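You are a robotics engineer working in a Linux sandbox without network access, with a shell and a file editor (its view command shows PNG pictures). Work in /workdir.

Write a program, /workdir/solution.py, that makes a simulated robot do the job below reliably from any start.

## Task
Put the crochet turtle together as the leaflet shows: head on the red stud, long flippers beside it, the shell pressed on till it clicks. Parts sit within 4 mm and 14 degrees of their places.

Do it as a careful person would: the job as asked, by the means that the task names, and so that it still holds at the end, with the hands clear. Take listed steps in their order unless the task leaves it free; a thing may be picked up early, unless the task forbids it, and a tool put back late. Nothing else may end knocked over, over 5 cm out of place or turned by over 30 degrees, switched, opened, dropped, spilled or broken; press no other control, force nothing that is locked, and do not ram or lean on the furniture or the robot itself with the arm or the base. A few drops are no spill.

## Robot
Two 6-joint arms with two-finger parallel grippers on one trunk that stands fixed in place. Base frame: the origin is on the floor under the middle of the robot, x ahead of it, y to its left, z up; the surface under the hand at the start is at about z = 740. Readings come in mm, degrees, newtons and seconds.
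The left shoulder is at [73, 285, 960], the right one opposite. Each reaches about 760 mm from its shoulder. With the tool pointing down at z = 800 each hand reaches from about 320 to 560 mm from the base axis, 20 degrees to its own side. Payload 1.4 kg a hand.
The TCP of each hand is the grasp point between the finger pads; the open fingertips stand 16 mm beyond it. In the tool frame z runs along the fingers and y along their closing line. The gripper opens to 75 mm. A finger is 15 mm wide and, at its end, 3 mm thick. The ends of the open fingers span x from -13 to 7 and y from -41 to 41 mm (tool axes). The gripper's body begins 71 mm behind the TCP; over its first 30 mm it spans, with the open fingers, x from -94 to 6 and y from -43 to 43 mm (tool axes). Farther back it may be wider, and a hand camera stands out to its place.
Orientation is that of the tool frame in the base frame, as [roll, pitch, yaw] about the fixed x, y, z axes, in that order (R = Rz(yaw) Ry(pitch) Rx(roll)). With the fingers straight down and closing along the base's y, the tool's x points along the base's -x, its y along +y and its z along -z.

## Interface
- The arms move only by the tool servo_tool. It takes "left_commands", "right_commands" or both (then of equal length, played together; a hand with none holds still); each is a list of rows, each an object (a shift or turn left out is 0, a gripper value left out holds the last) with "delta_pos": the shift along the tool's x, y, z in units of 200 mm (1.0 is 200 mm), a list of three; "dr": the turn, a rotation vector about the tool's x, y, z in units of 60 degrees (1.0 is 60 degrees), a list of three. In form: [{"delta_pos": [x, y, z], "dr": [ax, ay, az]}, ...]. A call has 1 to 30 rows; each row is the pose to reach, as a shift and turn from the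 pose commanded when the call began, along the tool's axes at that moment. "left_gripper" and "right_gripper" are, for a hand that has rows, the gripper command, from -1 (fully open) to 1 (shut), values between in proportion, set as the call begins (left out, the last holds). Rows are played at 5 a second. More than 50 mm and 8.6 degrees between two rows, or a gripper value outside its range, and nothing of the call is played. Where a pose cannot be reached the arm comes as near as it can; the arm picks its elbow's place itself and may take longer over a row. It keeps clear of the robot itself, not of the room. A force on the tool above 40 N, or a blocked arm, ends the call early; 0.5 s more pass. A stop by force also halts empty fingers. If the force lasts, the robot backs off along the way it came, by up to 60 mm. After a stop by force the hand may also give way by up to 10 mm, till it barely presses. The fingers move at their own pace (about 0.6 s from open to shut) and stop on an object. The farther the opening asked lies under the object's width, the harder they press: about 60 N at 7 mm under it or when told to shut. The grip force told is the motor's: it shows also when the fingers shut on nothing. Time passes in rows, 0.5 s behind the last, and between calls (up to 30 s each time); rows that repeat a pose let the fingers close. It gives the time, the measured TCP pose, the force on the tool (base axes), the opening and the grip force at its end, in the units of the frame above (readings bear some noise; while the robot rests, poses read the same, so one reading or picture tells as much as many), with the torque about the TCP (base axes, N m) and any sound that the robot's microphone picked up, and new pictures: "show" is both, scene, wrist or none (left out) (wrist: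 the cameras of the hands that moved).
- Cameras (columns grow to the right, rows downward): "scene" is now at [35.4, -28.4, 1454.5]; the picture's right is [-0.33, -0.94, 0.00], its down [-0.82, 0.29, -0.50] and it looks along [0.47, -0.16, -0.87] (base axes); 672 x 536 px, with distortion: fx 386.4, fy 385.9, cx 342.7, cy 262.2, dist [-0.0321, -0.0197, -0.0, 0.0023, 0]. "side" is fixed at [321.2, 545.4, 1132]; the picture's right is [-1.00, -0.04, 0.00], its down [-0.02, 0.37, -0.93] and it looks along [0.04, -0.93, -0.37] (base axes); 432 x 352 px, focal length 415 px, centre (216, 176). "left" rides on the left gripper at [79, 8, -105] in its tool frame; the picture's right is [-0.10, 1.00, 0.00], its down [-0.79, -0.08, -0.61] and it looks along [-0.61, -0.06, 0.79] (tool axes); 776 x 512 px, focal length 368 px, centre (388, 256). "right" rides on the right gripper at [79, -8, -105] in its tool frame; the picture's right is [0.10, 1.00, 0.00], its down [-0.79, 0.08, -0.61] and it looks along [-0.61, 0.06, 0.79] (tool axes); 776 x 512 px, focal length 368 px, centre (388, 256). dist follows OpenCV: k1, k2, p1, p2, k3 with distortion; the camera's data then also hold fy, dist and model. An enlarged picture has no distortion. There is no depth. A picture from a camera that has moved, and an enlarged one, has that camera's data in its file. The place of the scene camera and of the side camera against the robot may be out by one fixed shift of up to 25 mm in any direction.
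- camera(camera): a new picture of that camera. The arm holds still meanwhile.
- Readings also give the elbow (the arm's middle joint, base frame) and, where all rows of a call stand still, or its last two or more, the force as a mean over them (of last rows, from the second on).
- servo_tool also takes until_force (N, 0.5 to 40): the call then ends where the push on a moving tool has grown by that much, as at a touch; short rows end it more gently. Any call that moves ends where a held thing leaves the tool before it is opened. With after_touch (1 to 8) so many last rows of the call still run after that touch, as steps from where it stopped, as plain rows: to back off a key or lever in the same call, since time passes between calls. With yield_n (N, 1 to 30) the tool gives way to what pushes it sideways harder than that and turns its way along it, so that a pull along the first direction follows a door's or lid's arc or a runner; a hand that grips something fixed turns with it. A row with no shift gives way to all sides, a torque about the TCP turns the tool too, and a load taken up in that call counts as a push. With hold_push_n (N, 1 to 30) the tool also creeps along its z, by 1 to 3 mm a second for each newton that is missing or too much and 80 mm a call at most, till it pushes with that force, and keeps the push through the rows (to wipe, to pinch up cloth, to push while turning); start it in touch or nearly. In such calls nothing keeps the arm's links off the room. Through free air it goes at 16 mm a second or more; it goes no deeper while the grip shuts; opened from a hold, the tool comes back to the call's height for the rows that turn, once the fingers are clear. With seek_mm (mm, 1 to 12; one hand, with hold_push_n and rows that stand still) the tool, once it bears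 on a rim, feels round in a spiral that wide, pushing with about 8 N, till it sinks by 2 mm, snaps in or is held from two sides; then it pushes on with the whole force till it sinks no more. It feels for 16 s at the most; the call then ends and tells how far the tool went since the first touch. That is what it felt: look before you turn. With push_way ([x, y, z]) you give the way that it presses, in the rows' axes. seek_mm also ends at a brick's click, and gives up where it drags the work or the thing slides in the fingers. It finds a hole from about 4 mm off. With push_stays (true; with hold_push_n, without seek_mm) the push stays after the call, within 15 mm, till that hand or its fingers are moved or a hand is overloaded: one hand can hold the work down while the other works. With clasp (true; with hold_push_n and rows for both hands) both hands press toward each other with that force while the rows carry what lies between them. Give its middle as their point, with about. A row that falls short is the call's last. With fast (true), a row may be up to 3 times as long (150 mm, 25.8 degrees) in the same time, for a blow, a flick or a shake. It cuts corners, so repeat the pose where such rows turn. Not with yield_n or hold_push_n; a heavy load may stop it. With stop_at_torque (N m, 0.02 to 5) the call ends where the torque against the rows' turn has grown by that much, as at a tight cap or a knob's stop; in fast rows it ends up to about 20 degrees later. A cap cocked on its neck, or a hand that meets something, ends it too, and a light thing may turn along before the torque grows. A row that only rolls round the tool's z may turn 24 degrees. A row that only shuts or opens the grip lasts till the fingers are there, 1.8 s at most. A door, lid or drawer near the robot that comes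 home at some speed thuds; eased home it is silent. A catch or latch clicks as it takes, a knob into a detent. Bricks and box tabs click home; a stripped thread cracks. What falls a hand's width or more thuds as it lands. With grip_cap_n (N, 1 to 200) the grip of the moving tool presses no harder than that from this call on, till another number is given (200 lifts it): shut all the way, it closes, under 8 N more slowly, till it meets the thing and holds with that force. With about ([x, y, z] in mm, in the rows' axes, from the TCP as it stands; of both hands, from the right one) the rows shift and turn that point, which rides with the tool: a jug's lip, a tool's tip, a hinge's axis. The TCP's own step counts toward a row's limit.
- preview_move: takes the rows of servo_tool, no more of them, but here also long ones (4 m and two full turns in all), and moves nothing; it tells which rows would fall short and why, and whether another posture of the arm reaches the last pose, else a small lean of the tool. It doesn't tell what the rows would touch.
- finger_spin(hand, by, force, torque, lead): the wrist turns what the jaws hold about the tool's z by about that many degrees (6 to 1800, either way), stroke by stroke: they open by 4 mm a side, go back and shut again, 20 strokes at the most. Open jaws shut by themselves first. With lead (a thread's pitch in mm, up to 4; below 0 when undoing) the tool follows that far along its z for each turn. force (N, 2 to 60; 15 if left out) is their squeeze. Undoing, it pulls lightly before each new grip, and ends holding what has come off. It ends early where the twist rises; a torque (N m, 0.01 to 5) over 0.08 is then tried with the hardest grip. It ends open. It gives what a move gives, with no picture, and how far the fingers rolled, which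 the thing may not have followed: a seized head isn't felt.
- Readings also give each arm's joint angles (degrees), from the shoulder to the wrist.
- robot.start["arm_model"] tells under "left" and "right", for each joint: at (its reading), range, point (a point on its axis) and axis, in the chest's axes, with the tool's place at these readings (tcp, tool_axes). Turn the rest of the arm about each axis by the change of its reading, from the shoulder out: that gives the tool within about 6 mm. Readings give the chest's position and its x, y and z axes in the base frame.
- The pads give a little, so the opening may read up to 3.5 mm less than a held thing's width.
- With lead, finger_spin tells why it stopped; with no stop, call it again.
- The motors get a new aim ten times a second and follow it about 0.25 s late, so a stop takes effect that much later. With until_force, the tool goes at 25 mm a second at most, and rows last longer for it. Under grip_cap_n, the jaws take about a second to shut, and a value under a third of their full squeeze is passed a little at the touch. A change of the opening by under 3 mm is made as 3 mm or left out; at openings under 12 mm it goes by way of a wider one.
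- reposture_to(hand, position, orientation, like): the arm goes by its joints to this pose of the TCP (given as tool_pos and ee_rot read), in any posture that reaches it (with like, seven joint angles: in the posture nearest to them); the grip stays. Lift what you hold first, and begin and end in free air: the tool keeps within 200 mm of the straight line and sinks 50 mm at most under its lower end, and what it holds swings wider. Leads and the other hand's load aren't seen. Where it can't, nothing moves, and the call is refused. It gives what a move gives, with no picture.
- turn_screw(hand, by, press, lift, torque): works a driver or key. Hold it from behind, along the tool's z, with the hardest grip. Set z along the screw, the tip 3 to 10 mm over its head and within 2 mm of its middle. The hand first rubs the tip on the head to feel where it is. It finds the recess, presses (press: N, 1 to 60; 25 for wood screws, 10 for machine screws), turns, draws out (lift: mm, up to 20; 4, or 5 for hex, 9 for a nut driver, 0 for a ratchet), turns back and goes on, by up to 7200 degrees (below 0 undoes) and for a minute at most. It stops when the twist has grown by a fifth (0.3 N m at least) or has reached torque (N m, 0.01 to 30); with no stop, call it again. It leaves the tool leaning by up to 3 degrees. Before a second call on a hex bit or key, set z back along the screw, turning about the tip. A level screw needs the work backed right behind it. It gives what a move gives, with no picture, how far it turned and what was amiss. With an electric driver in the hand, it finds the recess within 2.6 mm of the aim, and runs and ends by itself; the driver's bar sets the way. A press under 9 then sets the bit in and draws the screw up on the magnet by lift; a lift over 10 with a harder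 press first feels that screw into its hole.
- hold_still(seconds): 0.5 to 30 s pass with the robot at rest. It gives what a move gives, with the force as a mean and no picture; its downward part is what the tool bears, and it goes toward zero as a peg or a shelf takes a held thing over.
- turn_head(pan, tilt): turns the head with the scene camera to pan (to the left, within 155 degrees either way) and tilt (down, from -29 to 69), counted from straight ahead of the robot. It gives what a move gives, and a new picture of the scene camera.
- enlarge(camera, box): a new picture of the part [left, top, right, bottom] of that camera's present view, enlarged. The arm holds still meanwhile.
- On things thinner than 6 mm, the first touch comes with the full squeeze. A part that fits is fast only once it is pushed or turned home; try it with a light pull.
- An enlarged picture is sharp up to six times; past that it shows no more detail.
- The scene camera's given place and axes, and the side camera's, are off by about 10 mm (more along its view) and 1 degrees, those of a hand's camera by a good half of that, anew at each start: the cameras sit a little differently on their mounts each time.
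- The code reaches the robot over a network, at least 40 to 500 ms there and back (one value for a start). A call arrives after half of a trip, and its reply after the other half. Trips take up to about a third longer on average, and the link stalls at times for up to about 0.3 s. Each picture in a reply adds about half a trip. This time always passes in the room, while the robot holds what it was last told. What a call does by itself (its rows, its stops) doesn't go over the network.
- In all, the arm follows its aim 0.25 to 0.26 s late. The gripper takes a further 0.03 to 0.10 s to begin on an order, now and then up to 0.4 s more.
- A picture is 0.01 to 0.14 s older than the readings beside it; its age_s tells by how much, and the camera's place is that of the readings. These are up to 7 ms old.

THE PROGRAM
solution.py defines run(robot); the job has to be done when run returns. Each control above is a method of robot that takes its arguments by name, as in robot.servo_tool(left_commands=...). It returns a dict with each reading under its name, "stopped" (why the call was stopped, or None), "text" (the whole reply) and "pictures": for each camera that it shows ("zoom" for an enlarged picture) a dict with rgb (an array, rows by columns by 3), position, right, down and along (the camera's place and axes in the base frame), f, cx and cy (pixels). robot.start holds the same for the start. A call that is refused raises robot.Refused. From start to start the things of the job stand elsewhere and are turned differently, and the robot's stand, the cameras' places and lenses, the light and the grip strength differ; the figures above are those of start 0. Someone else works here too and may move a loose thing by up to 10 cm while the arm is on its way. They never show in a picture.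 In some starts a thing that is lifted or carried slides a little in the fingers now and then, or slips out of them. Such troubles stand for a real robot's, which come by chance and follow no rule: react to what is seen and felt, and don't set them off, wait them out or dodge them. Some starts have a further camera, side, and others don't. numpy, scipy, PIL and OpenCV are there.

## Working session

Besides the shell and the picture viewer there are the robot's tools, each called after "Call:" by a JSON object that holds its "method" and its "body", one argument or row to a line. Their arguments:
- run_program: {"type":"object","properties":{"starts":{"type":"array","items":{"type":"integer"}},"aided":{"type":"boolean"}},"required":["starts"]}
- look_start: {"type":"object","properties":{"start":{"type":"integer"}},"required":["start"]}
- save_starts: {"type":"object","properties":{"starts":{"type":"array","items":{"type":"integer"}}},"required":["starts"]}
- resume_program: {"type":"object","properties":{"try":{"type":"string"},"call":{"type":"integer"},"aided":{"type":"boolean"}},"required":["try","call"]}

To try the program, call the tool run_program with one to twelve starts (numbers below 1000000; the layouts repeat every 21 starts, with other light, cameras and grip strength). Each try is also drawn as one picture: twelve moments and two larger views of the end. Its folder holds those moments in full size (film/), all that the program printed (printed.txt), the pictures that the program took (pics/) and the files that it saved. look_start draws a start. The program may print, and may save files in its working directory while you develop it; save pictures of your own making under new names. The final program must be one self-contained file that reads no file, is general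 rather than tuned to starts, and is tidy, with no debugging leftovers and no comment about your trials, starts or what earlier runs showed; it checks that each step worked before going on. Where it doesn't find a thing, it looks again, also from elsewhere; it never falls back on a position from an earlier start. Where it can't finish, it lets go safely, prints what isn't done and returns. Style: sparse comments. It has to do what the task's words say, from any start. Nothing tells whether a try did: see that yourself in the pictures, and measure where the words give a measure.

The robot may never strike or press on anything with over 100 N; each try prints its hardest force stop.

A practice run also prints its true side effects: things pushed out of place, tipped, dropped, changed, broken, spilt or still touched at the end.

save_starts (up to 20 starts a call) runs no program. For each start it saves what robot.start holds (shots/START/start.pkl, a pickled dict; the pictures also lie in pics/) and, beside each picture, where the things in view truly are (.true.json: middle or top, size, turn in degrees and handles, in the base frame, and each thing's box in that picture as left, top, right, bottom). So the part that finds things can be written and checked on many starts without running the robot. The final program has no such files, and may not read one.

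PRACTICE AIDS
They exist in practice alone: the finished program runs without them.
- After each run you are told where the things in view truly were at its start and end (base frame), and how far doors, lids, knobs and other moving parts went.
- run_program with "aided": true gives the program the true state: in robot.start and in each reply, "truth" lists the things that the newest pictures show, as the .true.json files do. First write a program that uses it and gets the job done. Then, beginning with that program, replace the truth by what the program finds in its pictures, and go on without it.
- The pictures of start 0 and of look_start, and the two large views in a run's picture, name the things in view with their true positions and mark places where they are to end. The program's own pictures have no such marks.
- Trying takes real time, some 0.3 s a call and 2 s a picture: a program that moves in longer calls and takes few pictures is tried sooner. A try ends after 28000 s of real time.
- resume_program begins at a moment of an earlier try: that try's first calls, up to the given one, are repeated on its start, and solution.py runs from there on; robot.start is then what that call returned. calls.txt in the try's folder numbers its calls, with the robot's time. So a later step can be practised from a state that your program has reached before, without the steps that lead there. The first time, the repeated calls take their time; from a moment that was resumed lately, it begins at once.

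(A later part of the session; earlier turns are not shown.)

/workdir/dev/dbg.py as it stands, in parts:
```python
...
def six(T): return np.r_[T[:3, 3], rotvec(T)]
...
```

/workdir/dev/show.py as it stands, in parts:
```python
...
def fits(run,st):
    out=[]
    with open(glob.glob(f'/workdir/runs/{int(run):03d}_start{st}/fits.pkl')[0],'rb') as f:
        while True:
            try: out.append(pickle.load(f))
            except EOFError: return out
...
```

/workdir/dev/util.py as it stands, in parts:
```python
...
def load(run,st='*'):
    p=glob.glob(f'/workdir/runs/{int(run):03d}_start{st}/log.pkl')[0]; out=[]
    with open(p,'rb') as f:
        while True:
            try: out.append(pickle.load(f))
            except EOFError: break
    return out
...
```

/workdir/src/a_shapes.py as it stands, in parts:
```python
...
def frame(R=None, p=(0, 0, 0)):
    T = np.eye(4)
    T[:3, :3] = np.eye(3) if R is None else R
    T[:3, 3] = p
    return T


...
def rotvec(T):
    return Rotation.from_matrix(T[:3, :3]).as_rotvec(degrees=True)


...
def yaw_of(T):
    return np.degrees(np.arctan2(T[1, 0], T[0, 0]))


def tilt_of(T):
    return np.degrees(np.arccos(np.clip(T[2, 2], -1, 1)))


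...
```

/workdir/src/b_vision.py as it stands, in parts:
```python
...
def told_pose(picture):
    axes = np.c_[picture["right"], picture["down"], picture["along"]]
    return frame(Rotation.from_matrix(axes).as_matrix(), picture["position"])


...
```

```bash
cd /workdir && ls runs/014_start22 && head -c 14000 runs/014_start22/printed.txt
```

```text
calls.txt
film
film.png
fits.pkl
log.pkl
pics
printed.txt
solution.py
[3] calibrate left 0.6397261843578144 [  76.8    3.1 -104.6]
[4] calibrate right 0.7906137184115524 [ 86.6  -9.6 -99.4]
[7] survey [('belly', [445.0, -74.0], -136), ('shell', [514.0, -374.0], 0), ('short', [326.0, -86.0], -177), ('head', [294.0, -293.0], 16), ('short', [385.0, 77.0], 40), ('long', [295.0, -26.0], 68), ('tail', [586.0, -16.0], 91), ('long', [408.0, -263.0], -94)] []
[7]  travel right 1 0 25
[9]  sight right belly 0.73 [-22.   -0.8   9.8   2.6   3.    2.4] z 8.8
[9]  travel right 1 0 34
[12] survey [('belly', [445.0, -74.0], -136), ('shell', [514.0, -374.0], 0), ('short', [326.0, -86.0], -177), ('head', [294.0, -293.0], 17), ('long', [295.0, -26.0], 68), ('short', [385.0, 77.0], 40), ('long', [407.0, -263.0], -94), ('tail', [586.0, -16.0], 91)] []
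[12] anchor [-4.5 11.9  3. ]
[14] survey [('belly', [442.0, -62.0], -136), ('shell', [511.0, -363.0], 0), ('short', [322.0, -74.0], -177), ('long', [292.0, -14.0], 68), ('head', [290.0, -282.0], 17), ('short', [382.0, 90.0], 40), ('long', [404.0, -253.0], -94), ('tail', [585.0, -3.0], 92)] []
[14] MOVE right ('belly', 60, 0, 0) [416. -40.] -80 None
[14]  travel right 1 0 16
[16]  sight right belly 0.77 [-1.1 -2.2 -0.8  0.6  0.4  2.1] z -0.9
[18]  sight right belly 0.78 [-0.4 -0.5 -0.1 -0.  -0.  -0. ] z -0.4
[20]  at grasp [ 0.   0.1 -0.9  0.2 -0.3 -0. ] [0.9, 0.1, 0.4]
[21]  gripped 21.1 [ 0.1 -1.   0.7  0.1 -0.1 -0.3]
[23]  load 0.77 [1.4 0.3 0.6 0.1 0.  0.1] 21.1
[23]  travel right 1 0 24
[26]  load 0.75 [ 0.   0.  -0.   0.1 -0.  -0.1] 21.1
[29]  set down [ 0.4  0.5  0.9 -0.  -0.2 -0.1] [2.2, 0.2, 1.6]
[31]  travel right 1 0 34
[34] survey [('belly', [418.0, -39.0], -82), ('shell', [511.0, -363.0], 0), ('short', [322.0, -74.0], -177), ('head', [290.0, -281.0], 16), ('long', [291.0, -14.0], 68), ('short', [381.0, 91.0], 39), ('long', [404.0, -252.0], -94), ('tail', [583.0, -3.0], 90)] []
[34] MOVE right ('head', 0, 0, 0) [417.7 -38.7] -82 ('head', 0)
[34]  travel right 1 0 29
[36]  sight right head 0.06 [20.9 28.6 -6.7 -0.1 -0.  -1.8] z -6.7
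Trouble: the head isn't where it was seen
[37]  travel right 1 0 34
[40] survey [('belly', [418.0, -39.0], -82), ('shell', [511.0, -363.0], 0), ('short', [322.0, -74.0], -177), ('head', [269.0, -223.0], 16), ('long', [291.0, -14.0], 68), ('short', [382.0, 90.0], 40), ('long', [404.0, -252.0], -94), ('tail', [582.0, -3.0], 90)] []
[40] MOVE right ('head', 0, 0, 0) [417.8 -38.8] -82 ('head', 0)
[40]  travel right 1 0 28
[42]  sight right head 0.62 [-2.9 -7.   2.6  0.1  2.1  1.2] z 2.6
[44]  sight right head 0.7 [-1.2 -0.8  0.7  0.3  0.4 -0.1] z 2.9
[46]  at grasp [ 0.5 -0.7 -0.5 -0.1  0.2  0.1] [-1.5, -0.5, 1.0]
[47]  gripped 41.1 [ 1.7 -0.6  0.3 -0.1  0.3  0.1]
[49]  load 0.74 [-0.7 -0.1 -0.5  1.4 -0.2 -0.3] 41.1
[49]  travel right 3 0 17
[52]   see 0.81 0.60 eye [ 9.3  0.4 35.1  0.8  0.3 -2.1] slid [ 0.3 -0.  -1.   1.3 -0.5 -0.3] belly [-8.5 -2.4 -2. ]
[57]   see 0.87 0.62 eye [-1.9 -0.1 15.5 -0.2  0.5  0.4] slid [-0.   0.  -0.3 -0.5  0.6  0.4] belly [1.1 0.1 0.7]
[60]   see 0.83 0.56 eye [-1.6 -0.5 15.4 -0.5  0.4  0.6] slid [ 0.3 -0.  -0.3 -0.2 -0.2  0.1] belly [0.7 0.3 0. ]
[62]   see 0.84 0.52 eye [-1.4 -0.4 16.5 -1.   0.2  0.5] slid [-0.2  0.   0.2 -0.4 -0.1 -0.2] belly [ 0.3  0.2 -0. ]
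[63]    step [-0.1 -1.  16.4] [-1.7, -0.1, 0.1]
[64]    step [ 0.1 -0.9 12. ] [-1.6, -0.2, 0.7]
[65]    step [ 0.5 -0.1 10.6] [-2.3, -0.1, 1.4]
[66]    step [-0.4  0.7  9.6] [-6.1, -2.5, 2.5]
[67]   see 0.83 0.47 eye [-0.3  0.7  9.4 -0.6  0.3  0.6] slid [ 0.1  0.  -0.4  0.4 -0.2  0.1] belly [-1.  -1.3 -1. ]
[68]    step [ 1.5 -0.5  9.7] [0.5, 0.2, 0.2]
[69]    step [ 0.4 -0.9  7.7] [2.0, 1.6, -0.4]
[70]   see 0.84 0.52 eye [-0.2 -0.3  6.2 -1.2  0.1  0.7] slid [ 0.1 -0.  -0.2 -0.5 -0.1  0.1] belly [0.3 0.5 0.9]
[74]  inspect ('head', 0) 0.83 0.41 [ 0.4 -0.6 -1.1 -0.   0.  -0.3]
[74]  travel right 1 0 34
[77] survey [('belly', [417.0, -41.0], -82), ('shell', [511.0, -365.0], 0), ('short', [322.0, -76.0], -177), ('long', [291.0, -15.0], 68), ('short', [381.0, 88.0], 40), ('long', [404.0, -254.0], -94), ('tail', [582.0, -5.0], 90)] [('head', 0)]
[77] MOVE right ('long', 0, 0, 0) [417.5 -40.8] -82 ('long', 54)
[77]  travel right 1 0 25
[79]  sight right long 0.8 [-0.8 -1.   3.2  0.   0.2  3.5] z 3.2
[81]  sight right long 0.84 [ 0.1  0.2 -1.2 -0.6 -0.4  0. ] z 1.7
[84]  at grasp [ 0.3  0.1  0.2 -0.2 -0.  -0.2] [-0.2, -1.0, 1.0]
[85]  gripped 31.1 [ 0.3  0.1  1.3 -0.2  0.4 -0.3]
[87]  load 0.75 [-0.6  0.3  0.2 -0.   0.3 -0.2] 31.1
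[87]  travel right 5 0 10
[91]   see 0.83 0.69 eye [ 0.2  0.5 37.2 -1.   0.5 -3.2] slid [ 0.2 -0.  -0.2 -0.6  0.1  0.2] belly [ 1.4 -2.3 -1.2]
[95]   see 0.84 0.71 eye [ 1.9  0.2 17.7  0.5  0.5 -0.3] slid [-0.4 -0.1  0.7  0.7  0.3 -0.1] belly [-1.7 -1.8 -0.1]
[98]   see 0.85 0.74 eye [ 0.1  0.1 17.   0.   0.6 -0.2] slid [-0.1 -0.1  0.4 -0.3  0.2  0. ] belly [-0.2  0.3  0.2]
[99]    step [-1.1 -0.4 14.2] [2.9, 0.6, 0.3]
[100]    step [ 0.7 -1.  13.1] [-7.7, -3.9, 1.3]
[101]    step [-0.2 -0.1 10.6] [-6.9, -2.6, 1.9]
[102]    step [-0.3  0.2 10.9] [-3.8, -2.0, 0.4]
[103]   see 0.83 0.73 eye [-0.5  0.5 11.3 -0.1  0.8 -0.2] slid [-0.1 -0.1  0.1 -0.2  0.1  0. ] belly [ 0.1 -0.3 -0.4]
[104]    step [-0.2  0.2 11.3] [-4.0, -2.3, 0.5]
[105]    step [ 0.1 -0.2 11.1] [-3.7, -1.4, 1.2]
[106]    step [-0.  -0.2 10.6] [1.1, -0.6, 1.5]
[107]    step [-0.  -0.2 10.6] [1.5, 0.4, 1.1]
[108]   see 0.83 0.70 eye [-0.7  0.3 10.6 -0.2  0.9 -0.1] slid [0.  0.  0.  0.  0.1 0. ] belly [0.4 0.4 0.2]
[109]    step [-1.2 -0.8  6.9] [0.6, 0.1, 1.2]
[110]   see 0.83 0.72 eye [-1.5 -0.5  7.3 -0.9  1.2 -0.1] slid [-0.2 -0.1  0.5 -0.6  0.2  0. ] belly [ 0.6 -0.   0.2]
[114]  inspect ('long', 54) 0.75 0.62 [-1.3  0.3  2.9  1.   1.5 -0.8]
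[114]  travel right 1 0 34
[117] survey [('belly', [418.0, -41.0], -82), ('shell', [511.0, -364.0], 0), ('short', [322.0, -76.0], -177), ('short', [381.0, 88.0], 40), ('long', [404.0, -254.0], -94), ('tail', [582.0, -5.0], 90)] [('head', 0), ('long', 54)]
[117] MOVE right ('short', 180, 0, 0) [266. -13.] -90 None
[117]  travel right 1 0 32
[119]  sight right short 0.74 [ 3.4 -1.3  1.9  1.1 -0.6  0. ] z 1.9
[121]  sight right short 0.78 [-0.5  0.1 -0.6 -0.3  1.  -0.2] z 1.2
[123]  at grasp [ 1.   0.2 -0.1  0.  -0.  -0. ] [-1.0, -0.2, -0.3]
[124]  gripped 28.9 [ 0.9 -0.7  0.4  0.1  0.1 -0. ]
[126]  load 0.64 [ 0.7  0.7  0.2 -1.6 -0.5 -0.1] 28.9
[126]  travel right 1 0 31
[128]  load 0.72 [-0.  -0.1 -0.  -0.1  0.   0.1] 28.9
[131]  set down [-0.4 -0.4  1.8 -0.3  0.1 -0.1] [-0.3, 0.2, 4.0]
[133]  travel right 1 0 34
[136] survey [('belly', [417.0, -41.0], -82), ('shell', [510.0, -364.0], 0), ('short', [380.0, 88.0], 40), ('short', [265.0, -10.0], -91), ('long', [403.0, -254.0], -94), ('tail', [583.0, -5.0], 91)] [('head', 0), ('long', 54)]
[136] MOVE right ('long', 0, 0, 0) [289.  39.] 60 None
[136]  travel right 1 0 31
[138]  sight right long 0.76 [ 0.2  5.6  0.8 -1.5  1.1  0.1] z 0.8
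[140]  sight right long 0.8 [-0.3  0.1 -1.1 -0.3 -0.3 -0.1] z -0.3
[142]  at grasp [-0.9  0.5 -0.6 -0.3 -0.3  0. ] [0.4, 0.4, 1.7]
[143]  gripped 31.1 [-0.6 -1.2  0.6 -0.  -0.2  0.1]
[145]  load 0.77 [ 0.5 -0.8  0.2  1.1 -0.1 -0.2] 31.1
[145]  travel right 4 0 16
[149]  load 0.75 [ 0.3  0.1 -0.4 -0.  -0.2 -0. ] 31.1
[152]  set down [ 0.3  0.5  1.5  0.  -0.5 -0. ] [0.7, 0.4, 2.6]
[154]  travel right 1 0 34
[158] survey [('belly', [418.0, -41.0], -83), ('shell', [511.0, -365.0], 0), ('long', [300.0, 36.0], 59), ('short', [266.0, -10.0], -91), ('short', [382.0, 88.0], 41), ('tail', [583.0, -5.0], 90)] [('head', 0), ('long', 54)]
[158] MOVE left ('long', 0, 0, 0) [418.2 -41. ] -83 ('long', -54)
[158]  travel left 1 0 26
[160]  sight left long 0.8 [ -4.6 -15.5   7.9   1.2   3.1   1.6] z 7.9
[162]  sight left long 0.82 [ 1.3 -0.7  0.5 -0.4  0.2  0.3] z 1.2
[167]  at grasp [-0.1 -0.7 -0.7 -0.   0.2  0.1] [-0.4, 1.4, 0.0]
[168]  gripped 31.1 [ 0.3 -0.5 -0.5 -0.1  0.1  0.3]
[170]  load 0.82 [-0.1 -0.1 -0.4 -0.1  0.3 -0. ] 31.1
[170]  travel left 3 0 8
[174]   see 0.80 0.75 eye [ 4.9  3.  37.6 -0.4  0.8 -3. ] slid [-0.  -0.   0.1 -0.3 -0.2 -0.5] belly [-7.8  4.2 -1.4]
[180]   see 0.87 0.78 eye [-0.4  3.7 20.   1.3  0.1 -0.4] slid [ 0.   0.  -0.2  1.2  0.  -0. ] belly [-1.3  1.1 -0.1]
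[185]   see 0.90 0.74 eye [-1.8  1.2 16.4  1.1  0.1 -0.4] slid [ 0.1 -0.  -0.1  0.1 -0.  -0. ] belly [-0.1  0.2 -0. ]
[188]   see 0.86 0.78 eye [-2.4  1.  15.8  0.7 -0.  -0.3] slid [-0.  -0.   0.  -0.2  0.   0.1] belly [ 0.  -0.1  0.3]
[189]    step [-0.6 -0.8 16.4] [-1.7, 0.2, 0.2]
[190]    step [ 0.2 -1.5 14. ] [0.3, -1.4, 0.8]
[191]    step [ 0.  -0.5 11.3] [2.2, -3.1, -0.2]
[192]    step [ 0.  -0.4 11.2] [2.2, -3.4, 0.2]
[193]   see 0.90 0.71 eye [-2.4  2.2 11.5  1.6  0.5 -0.6] slid [-0.   0.1  0.6  0.6  0.6 -0.2] belly [ 0.2 -0.3 -0. ]
[194]    step [-0.1 -0.7 11.5] [1.8, -3.8, 1.4]
[195]    step [-0.  -0.3 11.3] [0.5, -1.1, 0.3]
[196]    step [ 0.1 -0.2 11.4] [1.7, -2.7, 0.8]
[197]    step [-0.4 -0.8 11.5] [2.9, -4.9, 0.2]
[198]   see 0.88 0.74 eye [-2.4  2.  11.5  3.   0.8 -0.5] slid [ 0.   0.   0.3  0.7  0.3 -0. ] belly [ 0.7 -0.8 -0. ]
[199]    step [-0.5 -0.7 11.4] [2.8, -2.4, 0.7]
[200]    step [ 0.4  0.  11.3] [2.4, -3.2, 1.9]
[201]    step [ 0.8  0.5 11.3] [2.7, -1.9, 1.4]
[202]    step [ 0.7  0.5 11.2] [1.6, -3.2, 1.4]
[203]   see 0.88 0.77 eye [-2.5  1.9 11.8  3.   1.5 -0.6] slid [-0.1  0.1  0.5 -0.   0.4 -0. ] belly [-0.2  0.3 -0.3]
[204]    step [-0.8 -0.8 11.8] [2.2, -3.1, 2.0]
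[205]    step [-1.2 -1.4 12. ] [6.3, -7.0, 0.8]
[206]    step [ 0.2  0.7 11.6] [-0.8, 1.0, 0.6]
[207]    step [ 0.3  0.7 11.5] [-2.2, 3.9, 1.4]
[208]   see 0.89 0.78 eye [-2.4  1.8 11.7  2.8  1.9 -0.5] slid [ 0.1 -0.   0.2 -0.4  0.3  0.1] belly [-0.6  0.2 -0.3]
[208]  MISSED
[215]   see 0.84 0.72 eye [-1.7  3.6 18.  -0.3 -0.6  0.1] slid [ 0.2 -0.1 -0.4 -0.  -0.2  0. ] belly [-0.6  0.4  0.4]
[220]   see 0.89 0.74 eye [-2.6  4.  22.3 -0.8 -0.5  0.2] slid [ 0.1 -0.1  0.1 -0.5  0.2  0. ] belly [ 0.1 -0.1  0.1]
[225]   see 0.85 0.74 eye [-2.9  3.1 19.3 -1.5 -0.1  0.2] slid [-0.1  0.   0.4 -0.2  0.3 -0. ] belly [ 0.5 -0.6  0.2]
[226]    step [-0.  -0.5 16.6] [0.9, 0.4, 0.0]
[227]    step [-0.4  0.9 11.4] [2.4, -3.6, 0.5]
[228]    step [ 0.1  0.6 11. ] [-1.7, 2.7, 0.6]
[229]    step [ 0.3 -0.1 11. ] [1.7, -1.8, 1.9]
[230]   see 0.89 0.75 eye [-3.3  1.5 11.6 -0.6  0.7  0.2] slid [-0.1  0.1  0.7  0.7  0.6 -0.1] belly [ 0.8 -0.2 -0.4]
[231]    step [-0.2  0.4 11.3] [-4.3, 7.0, 1.3]
[232]    step [-0.3  0.2 11.5] [0.4, 0.4, 1.3]
[233]    step [-0.3  0.1 11.4] [-1.9, 3.1, 1.9]
[234]    step [-0.3  0.1 11.4] [-2.7, 3.2, 1.1]
[235]   see 0.87 0.71 eye [-3.2  1.8 11.4 -0.8  0.9  0.2] slid [ 0.1 -0.   0.1  0.2  0.2 -0. ] belly [ 0.5 -0.8 -0.1]
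[236]    step [-0.1  0.1 11.6] [-1.6, 3.5, 1.5]
[237]    step [-0.1  0.1 11.5] [-0.9, 3.6, 1.4]
[238]    step [ 0.1  0.1 11.4] [-1.5, 3.0, 2.1]
[239]    step [ 0.2 -0.  11.4] [2.2, -1.7, 1.9]
[240]   see 0.84 0.77 eye [-3.   1.9 11.5 -0.6  1.4  0.5] slid [0.  0.  0.2 0.3 0.3 0. ] belly [ 0.4 -0.3 -0.1]
[241]    step [ 0.  -1.2 11.4] [2.0, -1.1, 1.7]
[242]    step [ 0.  -1.3 11.3] [3.5, -1.7, 2.7]
[243]    step [ 0.2 -1.2 11.2] [2.5, -2.3, 3.0]
[244]    step [ 0.7 -0.5 11. ] [1.3, -2.7, 3.1]
[245]   see 0.87 0.75 eye [-2.1  2.5 12.  -0.4  2.4  0.4] slid [-0.2  0.1  1.  -0.5  0.8  0. ] belly [-0.4  0.5 -0.3]
[245]  MISSED
[252]   see 0.84 0.76 eye [-0.4 -0.6 11.6 -1.   0.2 -0.7] slid [ 0.   0.   0.4 -0.1  0.4  0.1] belly [-1.7  1.9  0.8]
[253]    step [-2.4 -1.1 11.3] [-0.9, 0.1, 0.5]
[254]    step [ 0.  -0.5 11.7] [-2.5, 1.8, 1.0]
[255]    step [ 0.2 -0.9 11.4] [1.6, -2.3, 1.5]
[256]    step [ 0.3 -0.5 11.4] [0.4, 0.0, 1.9]
[257]   see 0.87 0.76 eye [-2.3  2.5 11.7 -0.2  0.  -0.7] slid [ 0.   0.   0.1  0.2  0.1 -0.1] belly [-0.1 -0.1 -0.4]
[258]    step [-0.  -0.9 12.1] [0.9, -2.9, 1.3]
[259]    step [-0.  -0.9 12.1] [1.8, -3.2, 1.1]
[260]    step [-1.1 -1.2 11.4] [-4.8, 4.5, 1.8]
[261]    step [ 0.4 -0.4 11.7] [1.5, -2.7, 0.9]
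[262]   see 0.88 0.72 eye [-2.5  2.5 12.1 -0.1  0.3 -0.7] slid [-0.1  0.1  0.6 -0.4  0.5  0.1] belly [-0.  -0.1 -0. ]
[263]    step [ 0.2 -0.6 12.5] [2.6, -3.5, 1.0]
[264]    step [ 0.2 -0.5 12.3] [-0.8, 0.2, 1.2]
[265]    step [ 0.5 -0.3 12.3] [1.6, -2.4, 1.0]
[266]    step [ 0.6 -0.2 12.1] [1.1, -3.0, 1.0]
[267]   see 0.86 0.71 eye [-2.5  2.3 11.9  0.7  0.6 -0.8] slid [ 0.1 -0.   0.1  0.2  0.2 -0.2] belly [ 0.2  0.  -0.4]
[268]    step [ 0.1 -0.3 12.5] [1.8, -4.3, 1.2]
[269]    step [-0.2 -0.2 12. ] [-0.6, -0.2, 2.0]
[270]    step [-0.1  0.  11.9] [-1.8, 2.0, 1.7]
[271]    step [ 0.3  0.1 11.7] [-2.1, 2.0, 2.2]
[272]   see 0.87 0.68 eye [-2.6  2.4 12.2  0.6  1.  -0.8] slid [-0.1  0.1  0.5  0.2  0.4  0.1] belly [-0.1 -0.2 -0.2]
[272]  MISSED
Trouble: the long didn't slip into its place
[273]  travel left 5 0 22
[277]  load 0.74 [ 0.3 -0.5 -0.4 -1.5 -0.1  0.6] 31.1
[279]  set down [ 0.6  1.  -0.7  0.2 -0.1 -0.2] [-0.9, 1.6, 0.6]
[281]  travel left 1 0 31
[284] survey [('belly', [422.0, -42.0], -83), ('shell', [515.0, -366.0], 0), ('long', [304.0, 33.0], 59), ('short', [386.0, 87.0], 41), ('short', [270.0, -12.0], -91), ('tail', [587.0, -6.0], 90)] [('head', 0), ('long', 54)]
[284] MOVE left ('long', 0, 0, 0) [421.8 -42.3] -83 ('long', -54)
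[284]  travel left 1 0 27
[286]  sight left long 0.79 [  7.8 -16.    0.4   1.    0.2   2.4] z 0.4
[288]  sight left long 0.86 [ 1.  -0.5 -1.1 -0.3 -0.1  0.4] z -0.8
[292]  at grasp [-0.1  0.1  0.2  0.3 -0.   0.1] [0.5, -1.4, 0.0]
[293]  gripped 31.1 [-0.3  0.4  1.3  0.  -0.1  0.1]
[295]  load 0.85 [-0.   0.6 -0.5  0.1  0.2  0.1] 31.1
[295]  travel left 3 0 6
[299]   see 0.84 0.72 eye [-0.2  6.  36.1 -0.9  0.4 -3.2] slid [-0.1 -0.   0.4 -0.9 -0.1 -0.4] belly [-7.8 -1.1  0.3]
[305]   see 0.88 0.76 eye [-1.   2.7 17.   0.4 -0.4 -0.4] slid [ 0.   0.  -0.2  0.4  0.1  0. ] belly [-1.1  1.4  0.4]
[309]   see 0.85 0.73 eye [-1.6  1.3 17.6  0.4 -0.3 -0.5] slid [ 0.1 -0.  -0.1  0.4 -0.1 -0. ] belly [0.1 0.2 0.1]
[312]   see 0.91 0.74 eye [-1.9  1.3 16.6  0.7 -0.5 -0.5] slid [ 0.1 -0.  -0.4  0.4 -0.2  0. ] belly [0.2 
```

```bash
cd /workdir && cat dev/dbg.py dev/rec.py dev/t_plan.py dev/util.py dev/ed.py dev/show.py dev/lib.py; ls dev shots
```

```text
np.set_printoptions(suppress=True, linewidth=200, precision=1)
_N = [None]
def six(T): return np.r_[T[:3, 3], rotvec(T)]
def debug(*a): print('[%d]' % (_N[0].n - 1), *a, flush=True)
import pickle as _pk
_fit, _ff = View.fit, open('fits.pkl', 'wb')
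def _name(m): return next((k for k, v in MODELS.items() if v is m), 'fingers' if len(m.corners) == 4 else 'marks')
def _logfit(self, model, T, *a, **k):
    r = _fit(self, model, T, *a, **k)
    _pk.dump((_N[0].n - 1, self.pose, _name(model), T, r[0], r[1]), _ff); _ff.flush()
    return r
View.fit = _logfit

import pickle as _pk
class Recorder:
    def __init__(s, robot):
        s._r = robot; s.start = robot.start; s.Refused = robot.Refused; s.n = 0
        s.f = open('log.pkl', 'wb'); s.put('start', {}, robot.start)
    def put(s, name, kw, o):
        d = dict(o); d['pictures'] = {}
        for c, p in (o.get('pictures') or {}).items():
            q = dict(p); q['jpg'] = cv2.imencode('.jpg', q.pop('rgb')[..., ::-1], [1, 97])[1]; d['pictures'][c] = q
        _pk.dump((s.n, name, kw, d), s.f); s.f.flush(); s.n += 1
    def __getattr__(s, name):
        def call(**kw):
            o = getattr(s._r, name)(**kw); s.put(name, kw, o); return o
        return call
_run = run
def run(robot):
    _N[0] = Recorder(robot); _run(_N[0])
__name__='x'
exec(open('/workdir/dev/plot.py').read())
import time,types
TB=pickle.load(open('dev/tables.pkl','rb'))
S=load(10,33)[0][3]; S=dict(S); S['pictures']={c:pic(S,c) for c in S['pictures']}
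rb=types.SimpleNamespace(start=S); H=[Hand(rb,n) for n in('left','right')]
ims=[]
for st in ([int(a) for a in sys.argv[1:]] or TB):
    d=TB[st]; t=Table.__new__(Table); t.near,t.wall,t.far=d['near'],d['wall'],d['far']
    P=[Part(k,T) for k,T in d['TH']]; t.belly=[p for p in P if p.kind=='belly'][0]; t.shell=[p for p in P if p.kind=='shell'][0]
    t.loose=[p for p in P if p.kind not in('belly','shell')]; t.seated={}; line=''; t0=time.time()
    for n in range(25):
        t.masks=dict(wood=gap(GRID[...,None,:],t.parts())>0)
        try: m=Planner(t,H,Counter()).next_move()
        except Trouble as e: line+=' !!'+str(e); break
        lean='' if not m.grasp.cost else str(m.grasp.key[2:])
        line+=' %s:%s%s%s'%(m.hand.name[0],m.part.kind[:3].upper() if m.seat else m.part.kind[:3],'r' if m.grasp.key[1]==180 and m.part in t.loose else '',lean)
        if m.seat=='shell': break
        if m.seat: t.loose.remove(m.part); t.seated[m.seat]=limb_at(t.belly.pose,m.seat)
        else:
            m.part.pose=m.goal
            if m.part is t.belly: t.seated={s:limb_at(m.goal,s) for s in t.seated}; im=plot(t.near,t.wall,t.far,t.parts()+[limb_at(m.goal,s) for s in SEATS],st); line+=str(np.r_[m.goal[:2,3],yaw_of(m.goal)].round())
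    ims.append(im)
    print(st,n+1,'%.0fs'%(time.time()-t0),line,flush=True)
grid(ims,'v/s.png')
import pickle, cv2, numpy as np, glob
def load(run,st='*'):
    p=glob.glob(f'/workdir/runs/{int(run):03d}_start{st}/log.pkl')[0]; out=[]
    with open(p,'rb') as f:
        while True:
            try: out.append(pickle.load(f))
            except EOFError: break
    return out
def pic(o,c=None):
    if c is None: c=list(o['pictures'])[0]
    p=dict(o['pictures'][c]); p['rgb']=cv2.imdecode(p.pop('jpg'),1)[...,::-1].copy(); return p
def sheet(ims,path,cols=4,w=388,labels=None):
    out=[]
    for i,im in enumerate(ims):
        h=int(w*512/776); a=cv2.resize(np.ascontiguousarray(im[...,::-1]),(w,h),interpolation=cv2.INTER_AREA)
        if labels: cv2.putText(a,str(labels[i]),(3,14),0,.5,(0,255,255),1)
        out.append(a)
    while len(out)%cols: out.append(np.zeros_like(out[0]))
    cv2.imwrite(path,np.vstack([np.hstack(out[i:i+cols]) for i in range(0,len(out),cols)]))
def sub(path,*pairs):
    s=open(path).read()
    for a,b in pairs:
        assert s.count(a)==1,(path,a,s.count(a))
        s=s.replace(a,b)
    open(path,'w').write(s)
def cut(path,a,b,new):
    s=open(path).read(); i=s.index(a); j=s.index(b,i); open(path,'w').write(s[:i]+new+s[j:])
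"""python dev/show.py run start n1 n2 ... : the last fit of each model drawn on those pictures"""
exec(open('/workdir/dev/lib.py').read())
def fits(run,st):
    out=[]
    with open(glob.glob(f'/workdir/runs/{int(run):03d}_start{st}/fits.pkl')[0],'rb') as f:
        while True:
            try: out.append(pickle.load(f))
            except EOFError: return out
if __name__=='__main__':
    L=load(sys.argv[1],sys.argv[2]); F=fits(sys.argv[1],sys.argv[2]); ims=[]
    for a in sys.argv[3:]:
        n=int(a.rstrip('p')); p=pic(L[n][3]); fs=[f for f in F if f[0]==n and f[2] in MODELS]; im=np.ascontiguousarray(p['rgb'][...,::-1])
        if fs and not a.endswith('p'):
            keep=[f for i,f in enumerate(fs) if not any(g[2]==f[2] and norm((g[4]-f[4])[:3,3])<25 for g in fs[i+1:])]
            keep=[f for f in keep if np.allclose(f[1],fs[-1][1])]
            im=draw(View(p,fs[-1][1]),p['rgb'],[(MODELS[f[2]],f[4]) for f in keep],1)
        im=cv2.resize(im,(776,512)); cv2.putText(im,a,(4,16),0,.6,(0,255,255),1); ims.append(im)
    if len(ims)%2 and len(ims)>1: ims.append(ims[0]*0)
    cv2.imwrite('v/s.png',np.vstack([np.hstack(ims[i:i+2]) for i in range(0,len(ims),2)]))
import sys; sys.path.insert(0,'/workdir/dev')
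from util import *
import glob as _g
for _f in sorted(_g.glob('/workdir/src/[a-y]_*.py')): exec(compile(open(_f).read(),_f,'exec'))
np.set_printoptions(suppress=True,linewidth=200,precision=1)
def six(T): return np.r_[T[:3,3],rotvec(T)]
def tpose(t):
    k={'turtle belly':'belly','turtle head':'head','turtle tail':'tail','long flipper':'long','short flipper':'short','turtle shell':'shell'}.get(t['name'])
    if not k: return None
    d=dict(head=31.7,long=40.3,short=27.3,tail=28.4).get(k,0)
    return k,flat(*t['centre'][:2],t['yaw'])@shift(-d)
def draw(v,rgb,things,k=2):
    im=cv2.resize(np.ascontiguousarray(rgb[...,::-1]),None,fx=k,fy=k,interpolation=cv2.INTER_CUBIC)
    for i,(m,T) in enumerate(things):
        p,n,c=v.outline(m,T,[t for j,t in enumerate(things) if j!=i])
        for q in v.project(T,p)[0]: cv2.circle(im,tuple(int(x) for x in (q+.5)*k*4),4,[(255,255,0),(255,0,255),(0,255,255)][i%3],-1,cv2.LINE_AA,2)
    return im
def debug(*a): pass
dev:
belly.json
belly.pkl
cal.py
cal2.py
dbg.py
e1.py
e2.py
e3.py
e4.py
e5.py
e6.py
ed.py
fingcal.py
finger.json
fitfing.py
fitshape.py
geo.py
head.json
head.pkl
hy2.py
hyst.py
kin.py
lib.py
long.json
long.pkl
plot.py
rec.py
replay.py
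shapes.py
shell.json
shell.pkl
short.json
short.pkl
show.py
surv_data.py
t_plan.py
t_surv.py
tables.pkl
tail.json
tail.pkl
util.py
x0.py

shots:
0
1
10
11
12
13
14
15
16
17
18
19
2
3
4
5
6
7
8
9
```

```bash
cd /workdir && export OMP_NUM_THREADS=1 OPENBLAS_NUM_THREADS=1 && cat > dev/q1.py <<'E'
__name__='x'
exec(open('/workdir/dev/show.py').read())
F=fits(14,22)
for f in F:
    if 170<=f[0]<=215 or 45<f[0]<115: print(f[0],f[2],'%.2f'%f[5],f[4][:3,3].round(1),'tilt %.1f'%tilt_of(f[4]),'yaw %.1f'%yaw_of(f[4]))
E
python dev/q1.py | awk '!(/fingers/)' | tail -70; python dev/show.py 14 22 193 193p 208 272p; tail -n 60 runs/014_start22/printed.txt | cut -c1-260
```

```text
49 head 0.74 [ 265.  -232.2  763.8] tilt 2.9 yaw 16.7
52 head 0.60 [421.7 -86.3 773.5] tilt 0.9 yaw -82.5
52 belly 0.92 [413.  -38.  738.3] tilt 0.2 yaw -80.4
52 belly 0.81 [413.  -38.2 737.9] tilt 0.5 yaw -80.4
57 head 0.62 [416.4 -76.4 754.9] tilt 0.7 yaw -78.5
57 belly 0.87 [409.2 -39.1 739.5] tilt 0.1 yaw -78.9
60 head 0.56 [416.3 -77.5 754.8] tilt 0.7 yaw -78.4
60 belly 0.83 [409.6 -39.7 739.5] tilt 0.1 yaw -79.0
62 head 0.52 [416.6 -78.  755.8] tilt 1.1 yaw -78.6
62 belly 0.84 [409.9 -40.  739.4] tilt 0.1 yaw -79.1
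67 head 0.47 [416.7 -77.9 747.9] tilt 0.8 yaw -78.2
67 belly 0.83 [408.4 -39.2 738.4] tilt 0.2 yaw -78.8
70 head 0.52 [416.  -78.5 745.5] tilt 1.2 yaw -78.2
70 belly 0.84 [409.  -39.4 739.3] tilt 0.0 yaw -79.0
74 belly 0.87 [409.1 -38.6 739.9] tilt 0.1 yaw -78.8
74 belly 0.83 [409.1 -38.7 739.7] tilt 0.2 yaw -78.7
74 head 0.41 [416.4 -78.4 738.7] tilt 0.2 yaw -79.1
77 belly 0.72 [417.5 -40.8 739.8] tilt 0.3 yaw -82.3
77 shell 0.28 [ 510.5 -364.6  740.1] tilt 0.1 yaw -3.0
77 short 0.61 [321.6 -75.6 740. ] tilt 0.0 yaw -177.0
77 long 0.63 [291.1 -15.5 740. ] tilt 0.1 yaw 67.6
77 short 0.62 [381.1  88.3 740. ] tilt 0.1 yaw 40.0
77 long 0.57 [ 403.5 -254.2  740.1] tilt 0.1 yaw -94.2
77 tail 0.48 [581.9  -4.5 740. ] tilt 0.0 yaw 89.7
79 long 0.95 [291.7 -16.6 743.4] tilt 0.2 yaw 71.0
79 long 0.80 [291.8 -16.6 743.2] tilt 0.2 yaw 71.1
81 long 0.84 [291.9 -15.9 741.7] tilt 0.6 yaw 71.2
87 long 0.75 [290.3 -18.6 760.7] tilt 0.8 yaw 71.1
91 long 0.69 [452.6 -59.9 776.1] tilt 0.6 yaw -27.9
91 belly 0.90 [416.2 -43.1 738.9] tilt 0.1 yaw -78.9
91 belly 0.83 [416.3 -43.2 738.7] tilt 0.5 yaw -78.7
95 long 0.71 [455.3 -54.1 756.8] tilt 0.7 yaw -29.0
95 belly 0.84 [418.5 -34.3 739. ] tilt 0.2 yaw -82.7
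98 long 0.74 [453.9 -53.1 756.1] tilt 0.6 yaw -28.8
98 belly 0.85 [418.8 -34.1 739.1] tilt 0.1 yaw -82.5
103 long 0.73 [453.2 -52.6 750.1] tilt 0.7 yaw -28.7
103 belly 0.83 [418.5 -34.2 738.7] tilt 0.2 yaw -82.6
108 long 0.70 [453.3 -53.1 749.6] tilt 0.8 yaw -28.7
108 belly 0.83 [418.9 -34.6 738.9] tilt 0.2 yaw -82.6
110 long 0.72 [452.1 -54.2 746.5] tilt 1.3 yaw -28.7
110 belly 0.83 [419.  -35.2 739.1] tilt 0.2 yaw -82.6
114 belly 0.86 [419.5 -35.  739.7] tilt 0.2 yaw -82.5
114 belly 0.75 [419.6 -35.1 739.5] tilt 0.4 yaw -82.4
114 long 0.62 [453.6 -52.9 742.7] tilt 1.8 yaw -29.2
170 long 0.82 [319.1  32.1 760.5] tilt 1.4 yaw 62.4
174 long 0.75 [407.7 -72.  777. ] tilt 0.7 yaw -136.8
174 belly 0.86 [436.  -38.  738.8] tilt 0.6 yaw -79.9
174 belly 0.80 [435.9 -38.1 738.5] tilt 1.1 yaw -79.8
180 long 0.78 [415.4 -67.  760.5] tilt 1.3 yaw -134.1
180 belly 0.87 [439.7 -35.7 740.3] tilt 0.3 yaw -79.7
185 long 0.74 [414.7 -64.2 756.8] tilt 1.0 yaw -134.1
185 belly 0.90 [439.9 -35.6 740.2] tilt 0.2 yaw -79.7
188 long 0.78 [414.6 -63.6 756.4] tilt 0.7 yaw -134.1
188 belly 0.86 [439.8 -35.7 740.6] tilt 0.0 yaw -79.8
193 long 0.71 [415.5 -64.7 752.1] tilt 2.0 yaw -134.3
193 belly 0.90 [439.6 -35.9 740.6] tilt 0.3 yaw -79.7
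198 long 0.74 [415.  -65.5 752.2] tilt 3.2 yaw -134.3
198 belly 0.88 [438.9 -36.7 740.5] tilt 0.2 yaw -79.8
203 long 0.77 [415.3 -65.1 752.3] tilt 3.3 yaw -134.3
203 belly 0.88 [439.1 -36.5 740.3] tilt 0.3 yaw -79.8
208 long 0.78 [415.4 -64.4 751.9] tilt 3.2 yaw -134.2
208 belly 0.89 [439.2 -35.8 740. ] tilt 0.3 yaw -79.7
215 long 0.72 [415.3 -65.4 758.2] tilt 0.4 yaw -133.7
215 belly 0.84 [439.5 -35.2 740.3] tilt 0.3 yaw -79.8
[1193] MOVE left ('long', 180, 0, 0) [336. 114.] 60 None
[1193]  travel left 1 0 26
[1195]  sight left long 0.87 [ 5.2 -0.2  1.2  0.7 -0.9  3.1] z 1.2
[1197]  sight left long 0.9 [-0.5 -0.4 -0.7  0.4  1.2 -0. ] z 0.4
[1201]  at grasp [-0.2 -0.1 -0.1 -0.1 -0.  -0.4] [-0.9, 1.2, 1.0]
[1202]  gripped 31.1 [-0.5  1.7  1.2 -0.4 -0.1 -0. ]
[1204]  load 0.63 [-2.1 -2.7 -0.9 -1.7  0.1  0.3] 31.1
[1204]  travel left 1 0 28
[1207]  load 0.7 [-0.1  0.3  0.5  0.8  0.4 -0.1] 31.1
[1209]  set down [-1.3 -0.5  0.2 -0.6  0.4  0. ] [-1.2, -0.5, 1.0]
[1211]  travel left 1 0 31
[1214] survey [('belly', [436.0, -31.0], -91), ('shell', [531.0, -365.0], 0), ('short', [402.0, 88.0], 40), ('short', [286.0, -10.0], -91), ('long', [335.0, 107.0], 58), ('tail', [603.0, -5.0], 90)] [('head', 0), ('long', 54)]
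[1214] MOVE left ('long', 180, 0, 0) [336. 112.] -120 None
[1214]  travel left 1 0 30
[1216]  sight left long 0.82 [ 3.2  1.2 -0.1  0.2 -1.1  1.6] z -0.1
[1218]  sight left long 0.84 [-0.8  0.2 -0.8  0.2  0.3  0. ] z -0.9
[1221]  at grasp [-0.5 -0.1  0.7 -0.  -0.1 -0.4] [-1.1, -0.3, 0.1]
[1222]  gripped 31.1 [ 0.4  0.2  0.8 -0.  -0.2 -0.3]
[1224]  load 0.71 [-1.3 -0.4  0.1  0.7  0.9  0. ] 31.1
[1224]  travel left 1 0 24
[1228]  load 0.66 [-0.  -0.1 -0.4  0.1 -0.2 -0. ] 31.1
[1230]  set down [-0.5 -2.  -0.4 -0.8  0.1  0.4] [-0.7, 0.5, 0.1]
[1232]  travel left 1 0 31
[1235] survey [('belly', [436.0, -30.0], -91), ('shell', [531.0, -364.0], 0), ('short', [402.0, 89.0], 40), ('short', [286.0, -10.0], -91), ('long', [339.0, 118.0], -122), ('tail', [603.0, -4.0], 90)] [('head', 0), ('long', 54)]
[1235] MOVE left ('long', 180, 0, 0) [336. 114.] 60 None
[1235]  travel left 1 0 27
[1237]  sight left long 0.82 [ 3.2 -0.4  0.5  0.5 -0.5  2.8] z 0.5
[1239]  sight left long 0.87 [ 0.  -0.4 -0.6  0.   0.8 -0. ] z -0.1
[1241]  at grasp [ 0.3 -0.7 -0.7 -0.   0.1 -0.3] [1.0, 0.7, 0.7]
[1242]  gripped 31.1 [ 0.4  1.   0.4 -0.2  0.1 -0.2]
[1244]  load 0.65 [-0.4 -0.8 -0.9 -0.7 -0.  -0.7] 31.1
[1244]  travel left 1 0 28
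[1248]  load 0.73 [-0.1  0.2  0.3  0.7  0.3  0.1] 31.1
[1250]  set down [-0.3  1.3 -0.1  0.1  0.4  0. ] [-0.3, 0.7, 0.9]
[1252]  travel left 1 0 31
[1255] survey [('belly', [436.0, -31.0], -91), ('shell', [531.0, -365.0], 0), ('long', [335.0, 110.0], 58), ('short', [286.0, -10.0], -91), ('short', [401.0, 89.0], 39), ('tail', [602.0, -4.0], 90)] [('head', 0), ('long', 54)]
[1255] MOVE left ('long', 180, 0, 0) [336. 114.] -120 None
[1255]  travel left 1 0 29
[1257]  sight left long 0.82 [ 3.1  0.5 -0.2  0.2 -1.2  1.9] z -0.2
[1259]  sight left long 0.85 [-0.8  0.1 -0.7  0.3  0.5  0.1] z -0.9
[1264]  at grasp [ 0.1  1.2 -0.3 -0.1 -0.1  0.1] [0.1, -0.4, 1.0]
[1265]  gripped 31.1 [ 0.6  0.9 -0.2 -0.1  0.   0.1]
[1267]  load 0.73 [-1.7 -0.9  0.1  0.6  0.9 -0.1] 31.1
[1267]  travel left 1 0 24
[1271]  load 0.74 [-0.  -0.2 -0.5 -0.3 -0.2 -0. ] 31.1
[1273]  set down [ 0.6 -2.8 -1.1 -0.3 -0.1  0.1] [-4.7, 3.6, 1.6]
[1275]  travel left 1 0 31
[1278] survey [('belly', [436.0, -30.0], -91), ('shell', [531.0, -364.0], 0), ('long', [338.0, 119.0], -122), ('short', [286.0, -9.0], -91), ('short', [402.0, 89.0], 40), ('tail', [603.0, -4.0], 90)] [('head', 0), ('long', 54)]
[1278] MOVE left ('long', 180, 0, 0) [336. 114.] 60 None
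[1278]  travel left 1 0 27
[1280]  sight left long 0.82 [ 3.7  0.1  0.5  0.1 -0.3  2.8] z 0.5
[1282]  sight left long 0.88 [ 0.2 -0.8 -0.5  0.3  0.7 -0.1] z -0.0
[1285]  at grasp [-0.4 -0.5 -0.6 -0.1  0.1 -0.1] [0.0, 1.1, 0.9]
[1286]  gripped 31.1 [ 0.7  0.4  0.2 -0.1 -0.  -0.3]
[1288]  load 0.66 [-0.6 -0.3 -0.9  0.3 -0.2 -0.4] 31.1
[1288]  travel left 1 0 28
[1292]  load 0.72 [-0.3  0.   0.3  0.2  0.5  0.1] 31.1
[1294]  set down [-1.2 -0.1  0.8 -0.4  0.5  0.1] [-0.2, 0.5, 0.7]
[1296]  travel left 1 0 31
Not done: ['long', 'short', 'short', 'tail', 'shell']
```

View /workdir/v/s.png

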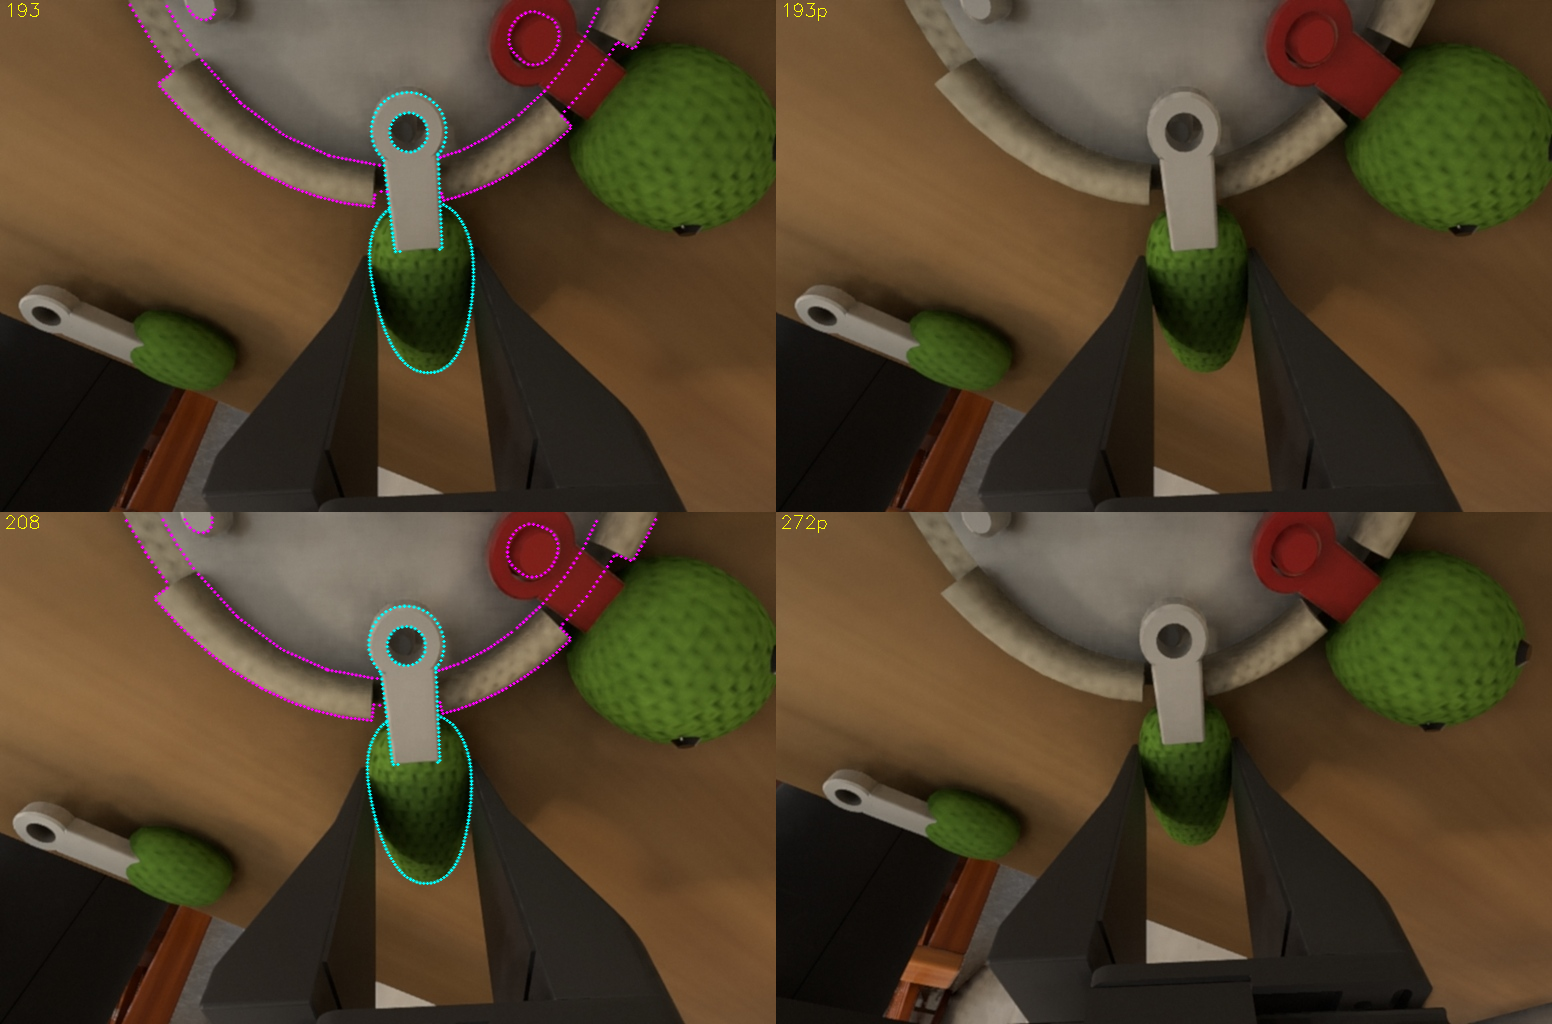

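```bash
cd /workdir && export OMP_NUM_THREADS=1 OPENBLAS_NUM_THREADS=1 && cat > dev/q2.py <<'E'
__name__='x'
exec(open('/workdir/dev/show.py').read())
np.set_printoptions(precision=2)
def rd(o,h): return frame(Rotation.from_euler("xyz", o[h + "_ee_rot"], degrees=True).as_matrix(), o[h + "_tool_pos"])
L=load(sys.argv[1],sys.argv[2]); S=L[0][3]
M={h:inv(rd(S,h))@told_pose(S['pictures'][h]) for h in('left','right')}
print({h:six(M[h]) for h in M}); print(S['text'][:1500])
last=S
for n,name,kw,o in L[:int(sys.argv[4])]:
    if name=='enlarge' and kw['camera']!='scene' and n>int(sys.argv[3]):
        h=kw['camera']; R=told_pose(o['pictures']['zoom'])@inv(M[h])
        print(n,h,'look-servo',(R-rd(last,h))[:3,3],rotvec(inv(rd(last,h))@R), [k for k in o if 'tool' in k])
    if 'left_tool_pos' in o: last=o
E
python dev/q2.py 14 22 100 240
```

```text
{'left': array([  77.84,    7.16, -104.96,  -28.63,  -31.3 ,   91.8 ]), 'right': array([  78.59,   -7.5 , -105.35,  -30.67,  -27.7 ,   81.16])}
time: 0.0
left_tool_pos: [259.6, 84.9, 1003.3]
left_ee_rot: [-179.8, 0.1, 179.8]
left_ft_force: [-0.1, -0.9, -0.9]
left_torque: [-0.02, 0.01, -0.02]
left_opening: 75.1
left_finger_force: 0.1
left_joint angles: [41.4, 11.6, 0.0, 86.4, 81.8, 89.9, 41.3]
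left_elbow: [115.0, 250.8, 1218.8]
right_tool_pos: [290.2, -165.2, 1025.5]
right_ee_rot: [179.6, 0.0, 179.9]
right_ft_force: [0.7, 0.2, -0.2]
right_torque: [0.0, 0.01, 0.0]
right_opening: 75.1
right_finger_force: 0.0
right_joint angles: [26.0, 8.0, 0.0, 85.6, 86.2, 89.6, 26.1]
right_elbow: [111.0, -274.9, 1220.9]
chest position: [-0.1, -0.1, 960.0]
chest axes: [[1.0, -0.0004, 0.0], [0.0004, 1.0, 0.0], [0.0, 0.0, 1.0]]
head pan, tilt: [-16.2, 59.5]
103 right look-servo [-0.09  0.39 -0.02] [-0.09 -0.04  0.04] []
108 right look-servo [-0.1   0.34  0.1 ] [-0.04  0.01 -0.06] []
110 right look-servo [-0.18  0.52  0.09] [-0.06 -0.02 -0.04] []
114 right look-servo [-0.24  0.73 -0.35] [-0.06  0.01 -0.06] []
119 right look-servo [-0.27  0.24  0.25] [ 0.01 -0.01 -0.05] []
121 right look-servo [-0.15 -0.21  0.02] [-0.05 -0.05 -0.02] []
126 right look-servo [ 0.08  0.08 -0.05] [-0.05 -0.04 -0.06] []
128 right look-servo [ 1.06 -0.24 -0.18] [ 0.17 -0.04  0.  ] []
138 right look-servo [ 0.17  1.09 -0.51] [ 0.02  0.19 -0.03] []
140 right look-servo [ 0.27  1.09 -0.35] [0.02 0.16 0.02] []
145 right look-servo [ 0.1   1.25 -0.42] [-0.02  0.19  0.  ] []
149 right look-servo [ 0.71 -0.23 -0.2 ] [ 0.08 -0.11  0.06] []
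160 left look-servo [ 0.65 -1.41 -0.13] [ 0.13 -0.02  0.03] []
162 left look-servo [ 0.53 -1.53  0.5 ] [ 0.18 -0.02  0.02] []
170 left look-servo [ 0.71 -1.41  0.25] [ 0.18 -0.04  0.03] []
174 left look-servo [ 3.16  0.21 -0.63] [ 0.21  0.18 -0.01] []
180 left look-servo [ 2.72  0.47 -0.62] [0.15 0.19 0.04] []
185 left look-servo [ 2.8   0.52 -0.72] [ 0.13  0.19 -0.02] []
188 left look-servo [ 2.8   0.66 -0.73] [0.2 0.2 0. ] []
193 left look-servo [ 2.86  0.52 -0.44] [ 0.19  0.18 -0.  ] []
198 left look-servo [ 2.82  0.32 -0.4 ] [0.19 0.22 0.01] []
203 left look-servo [ 2.58  0.17 -0.23] [0.19 0.2  0.07] []
208 left look-servo [ 3.02  0.48 -0.39] [ 0.18  0.2  -0.02] []
215 left look-servo [ 2.98  0.38 -0.53] [0.14 0.21 0.06] []
220 left look-servo [ 3.16  0.46 -0.53] [0.12 0.19 0.02] []
225 left look-servo [ 2.82  0.37 -0.49] [0.15 0.26 0.05] []
230 left look-servo [ 2.79  0.62 -0.54] [0.2  0.22 0.04] []
235 left look-servo [ 2.94  0.42 -0.4 ] [ 0.13  0.22 -0.04] []
```

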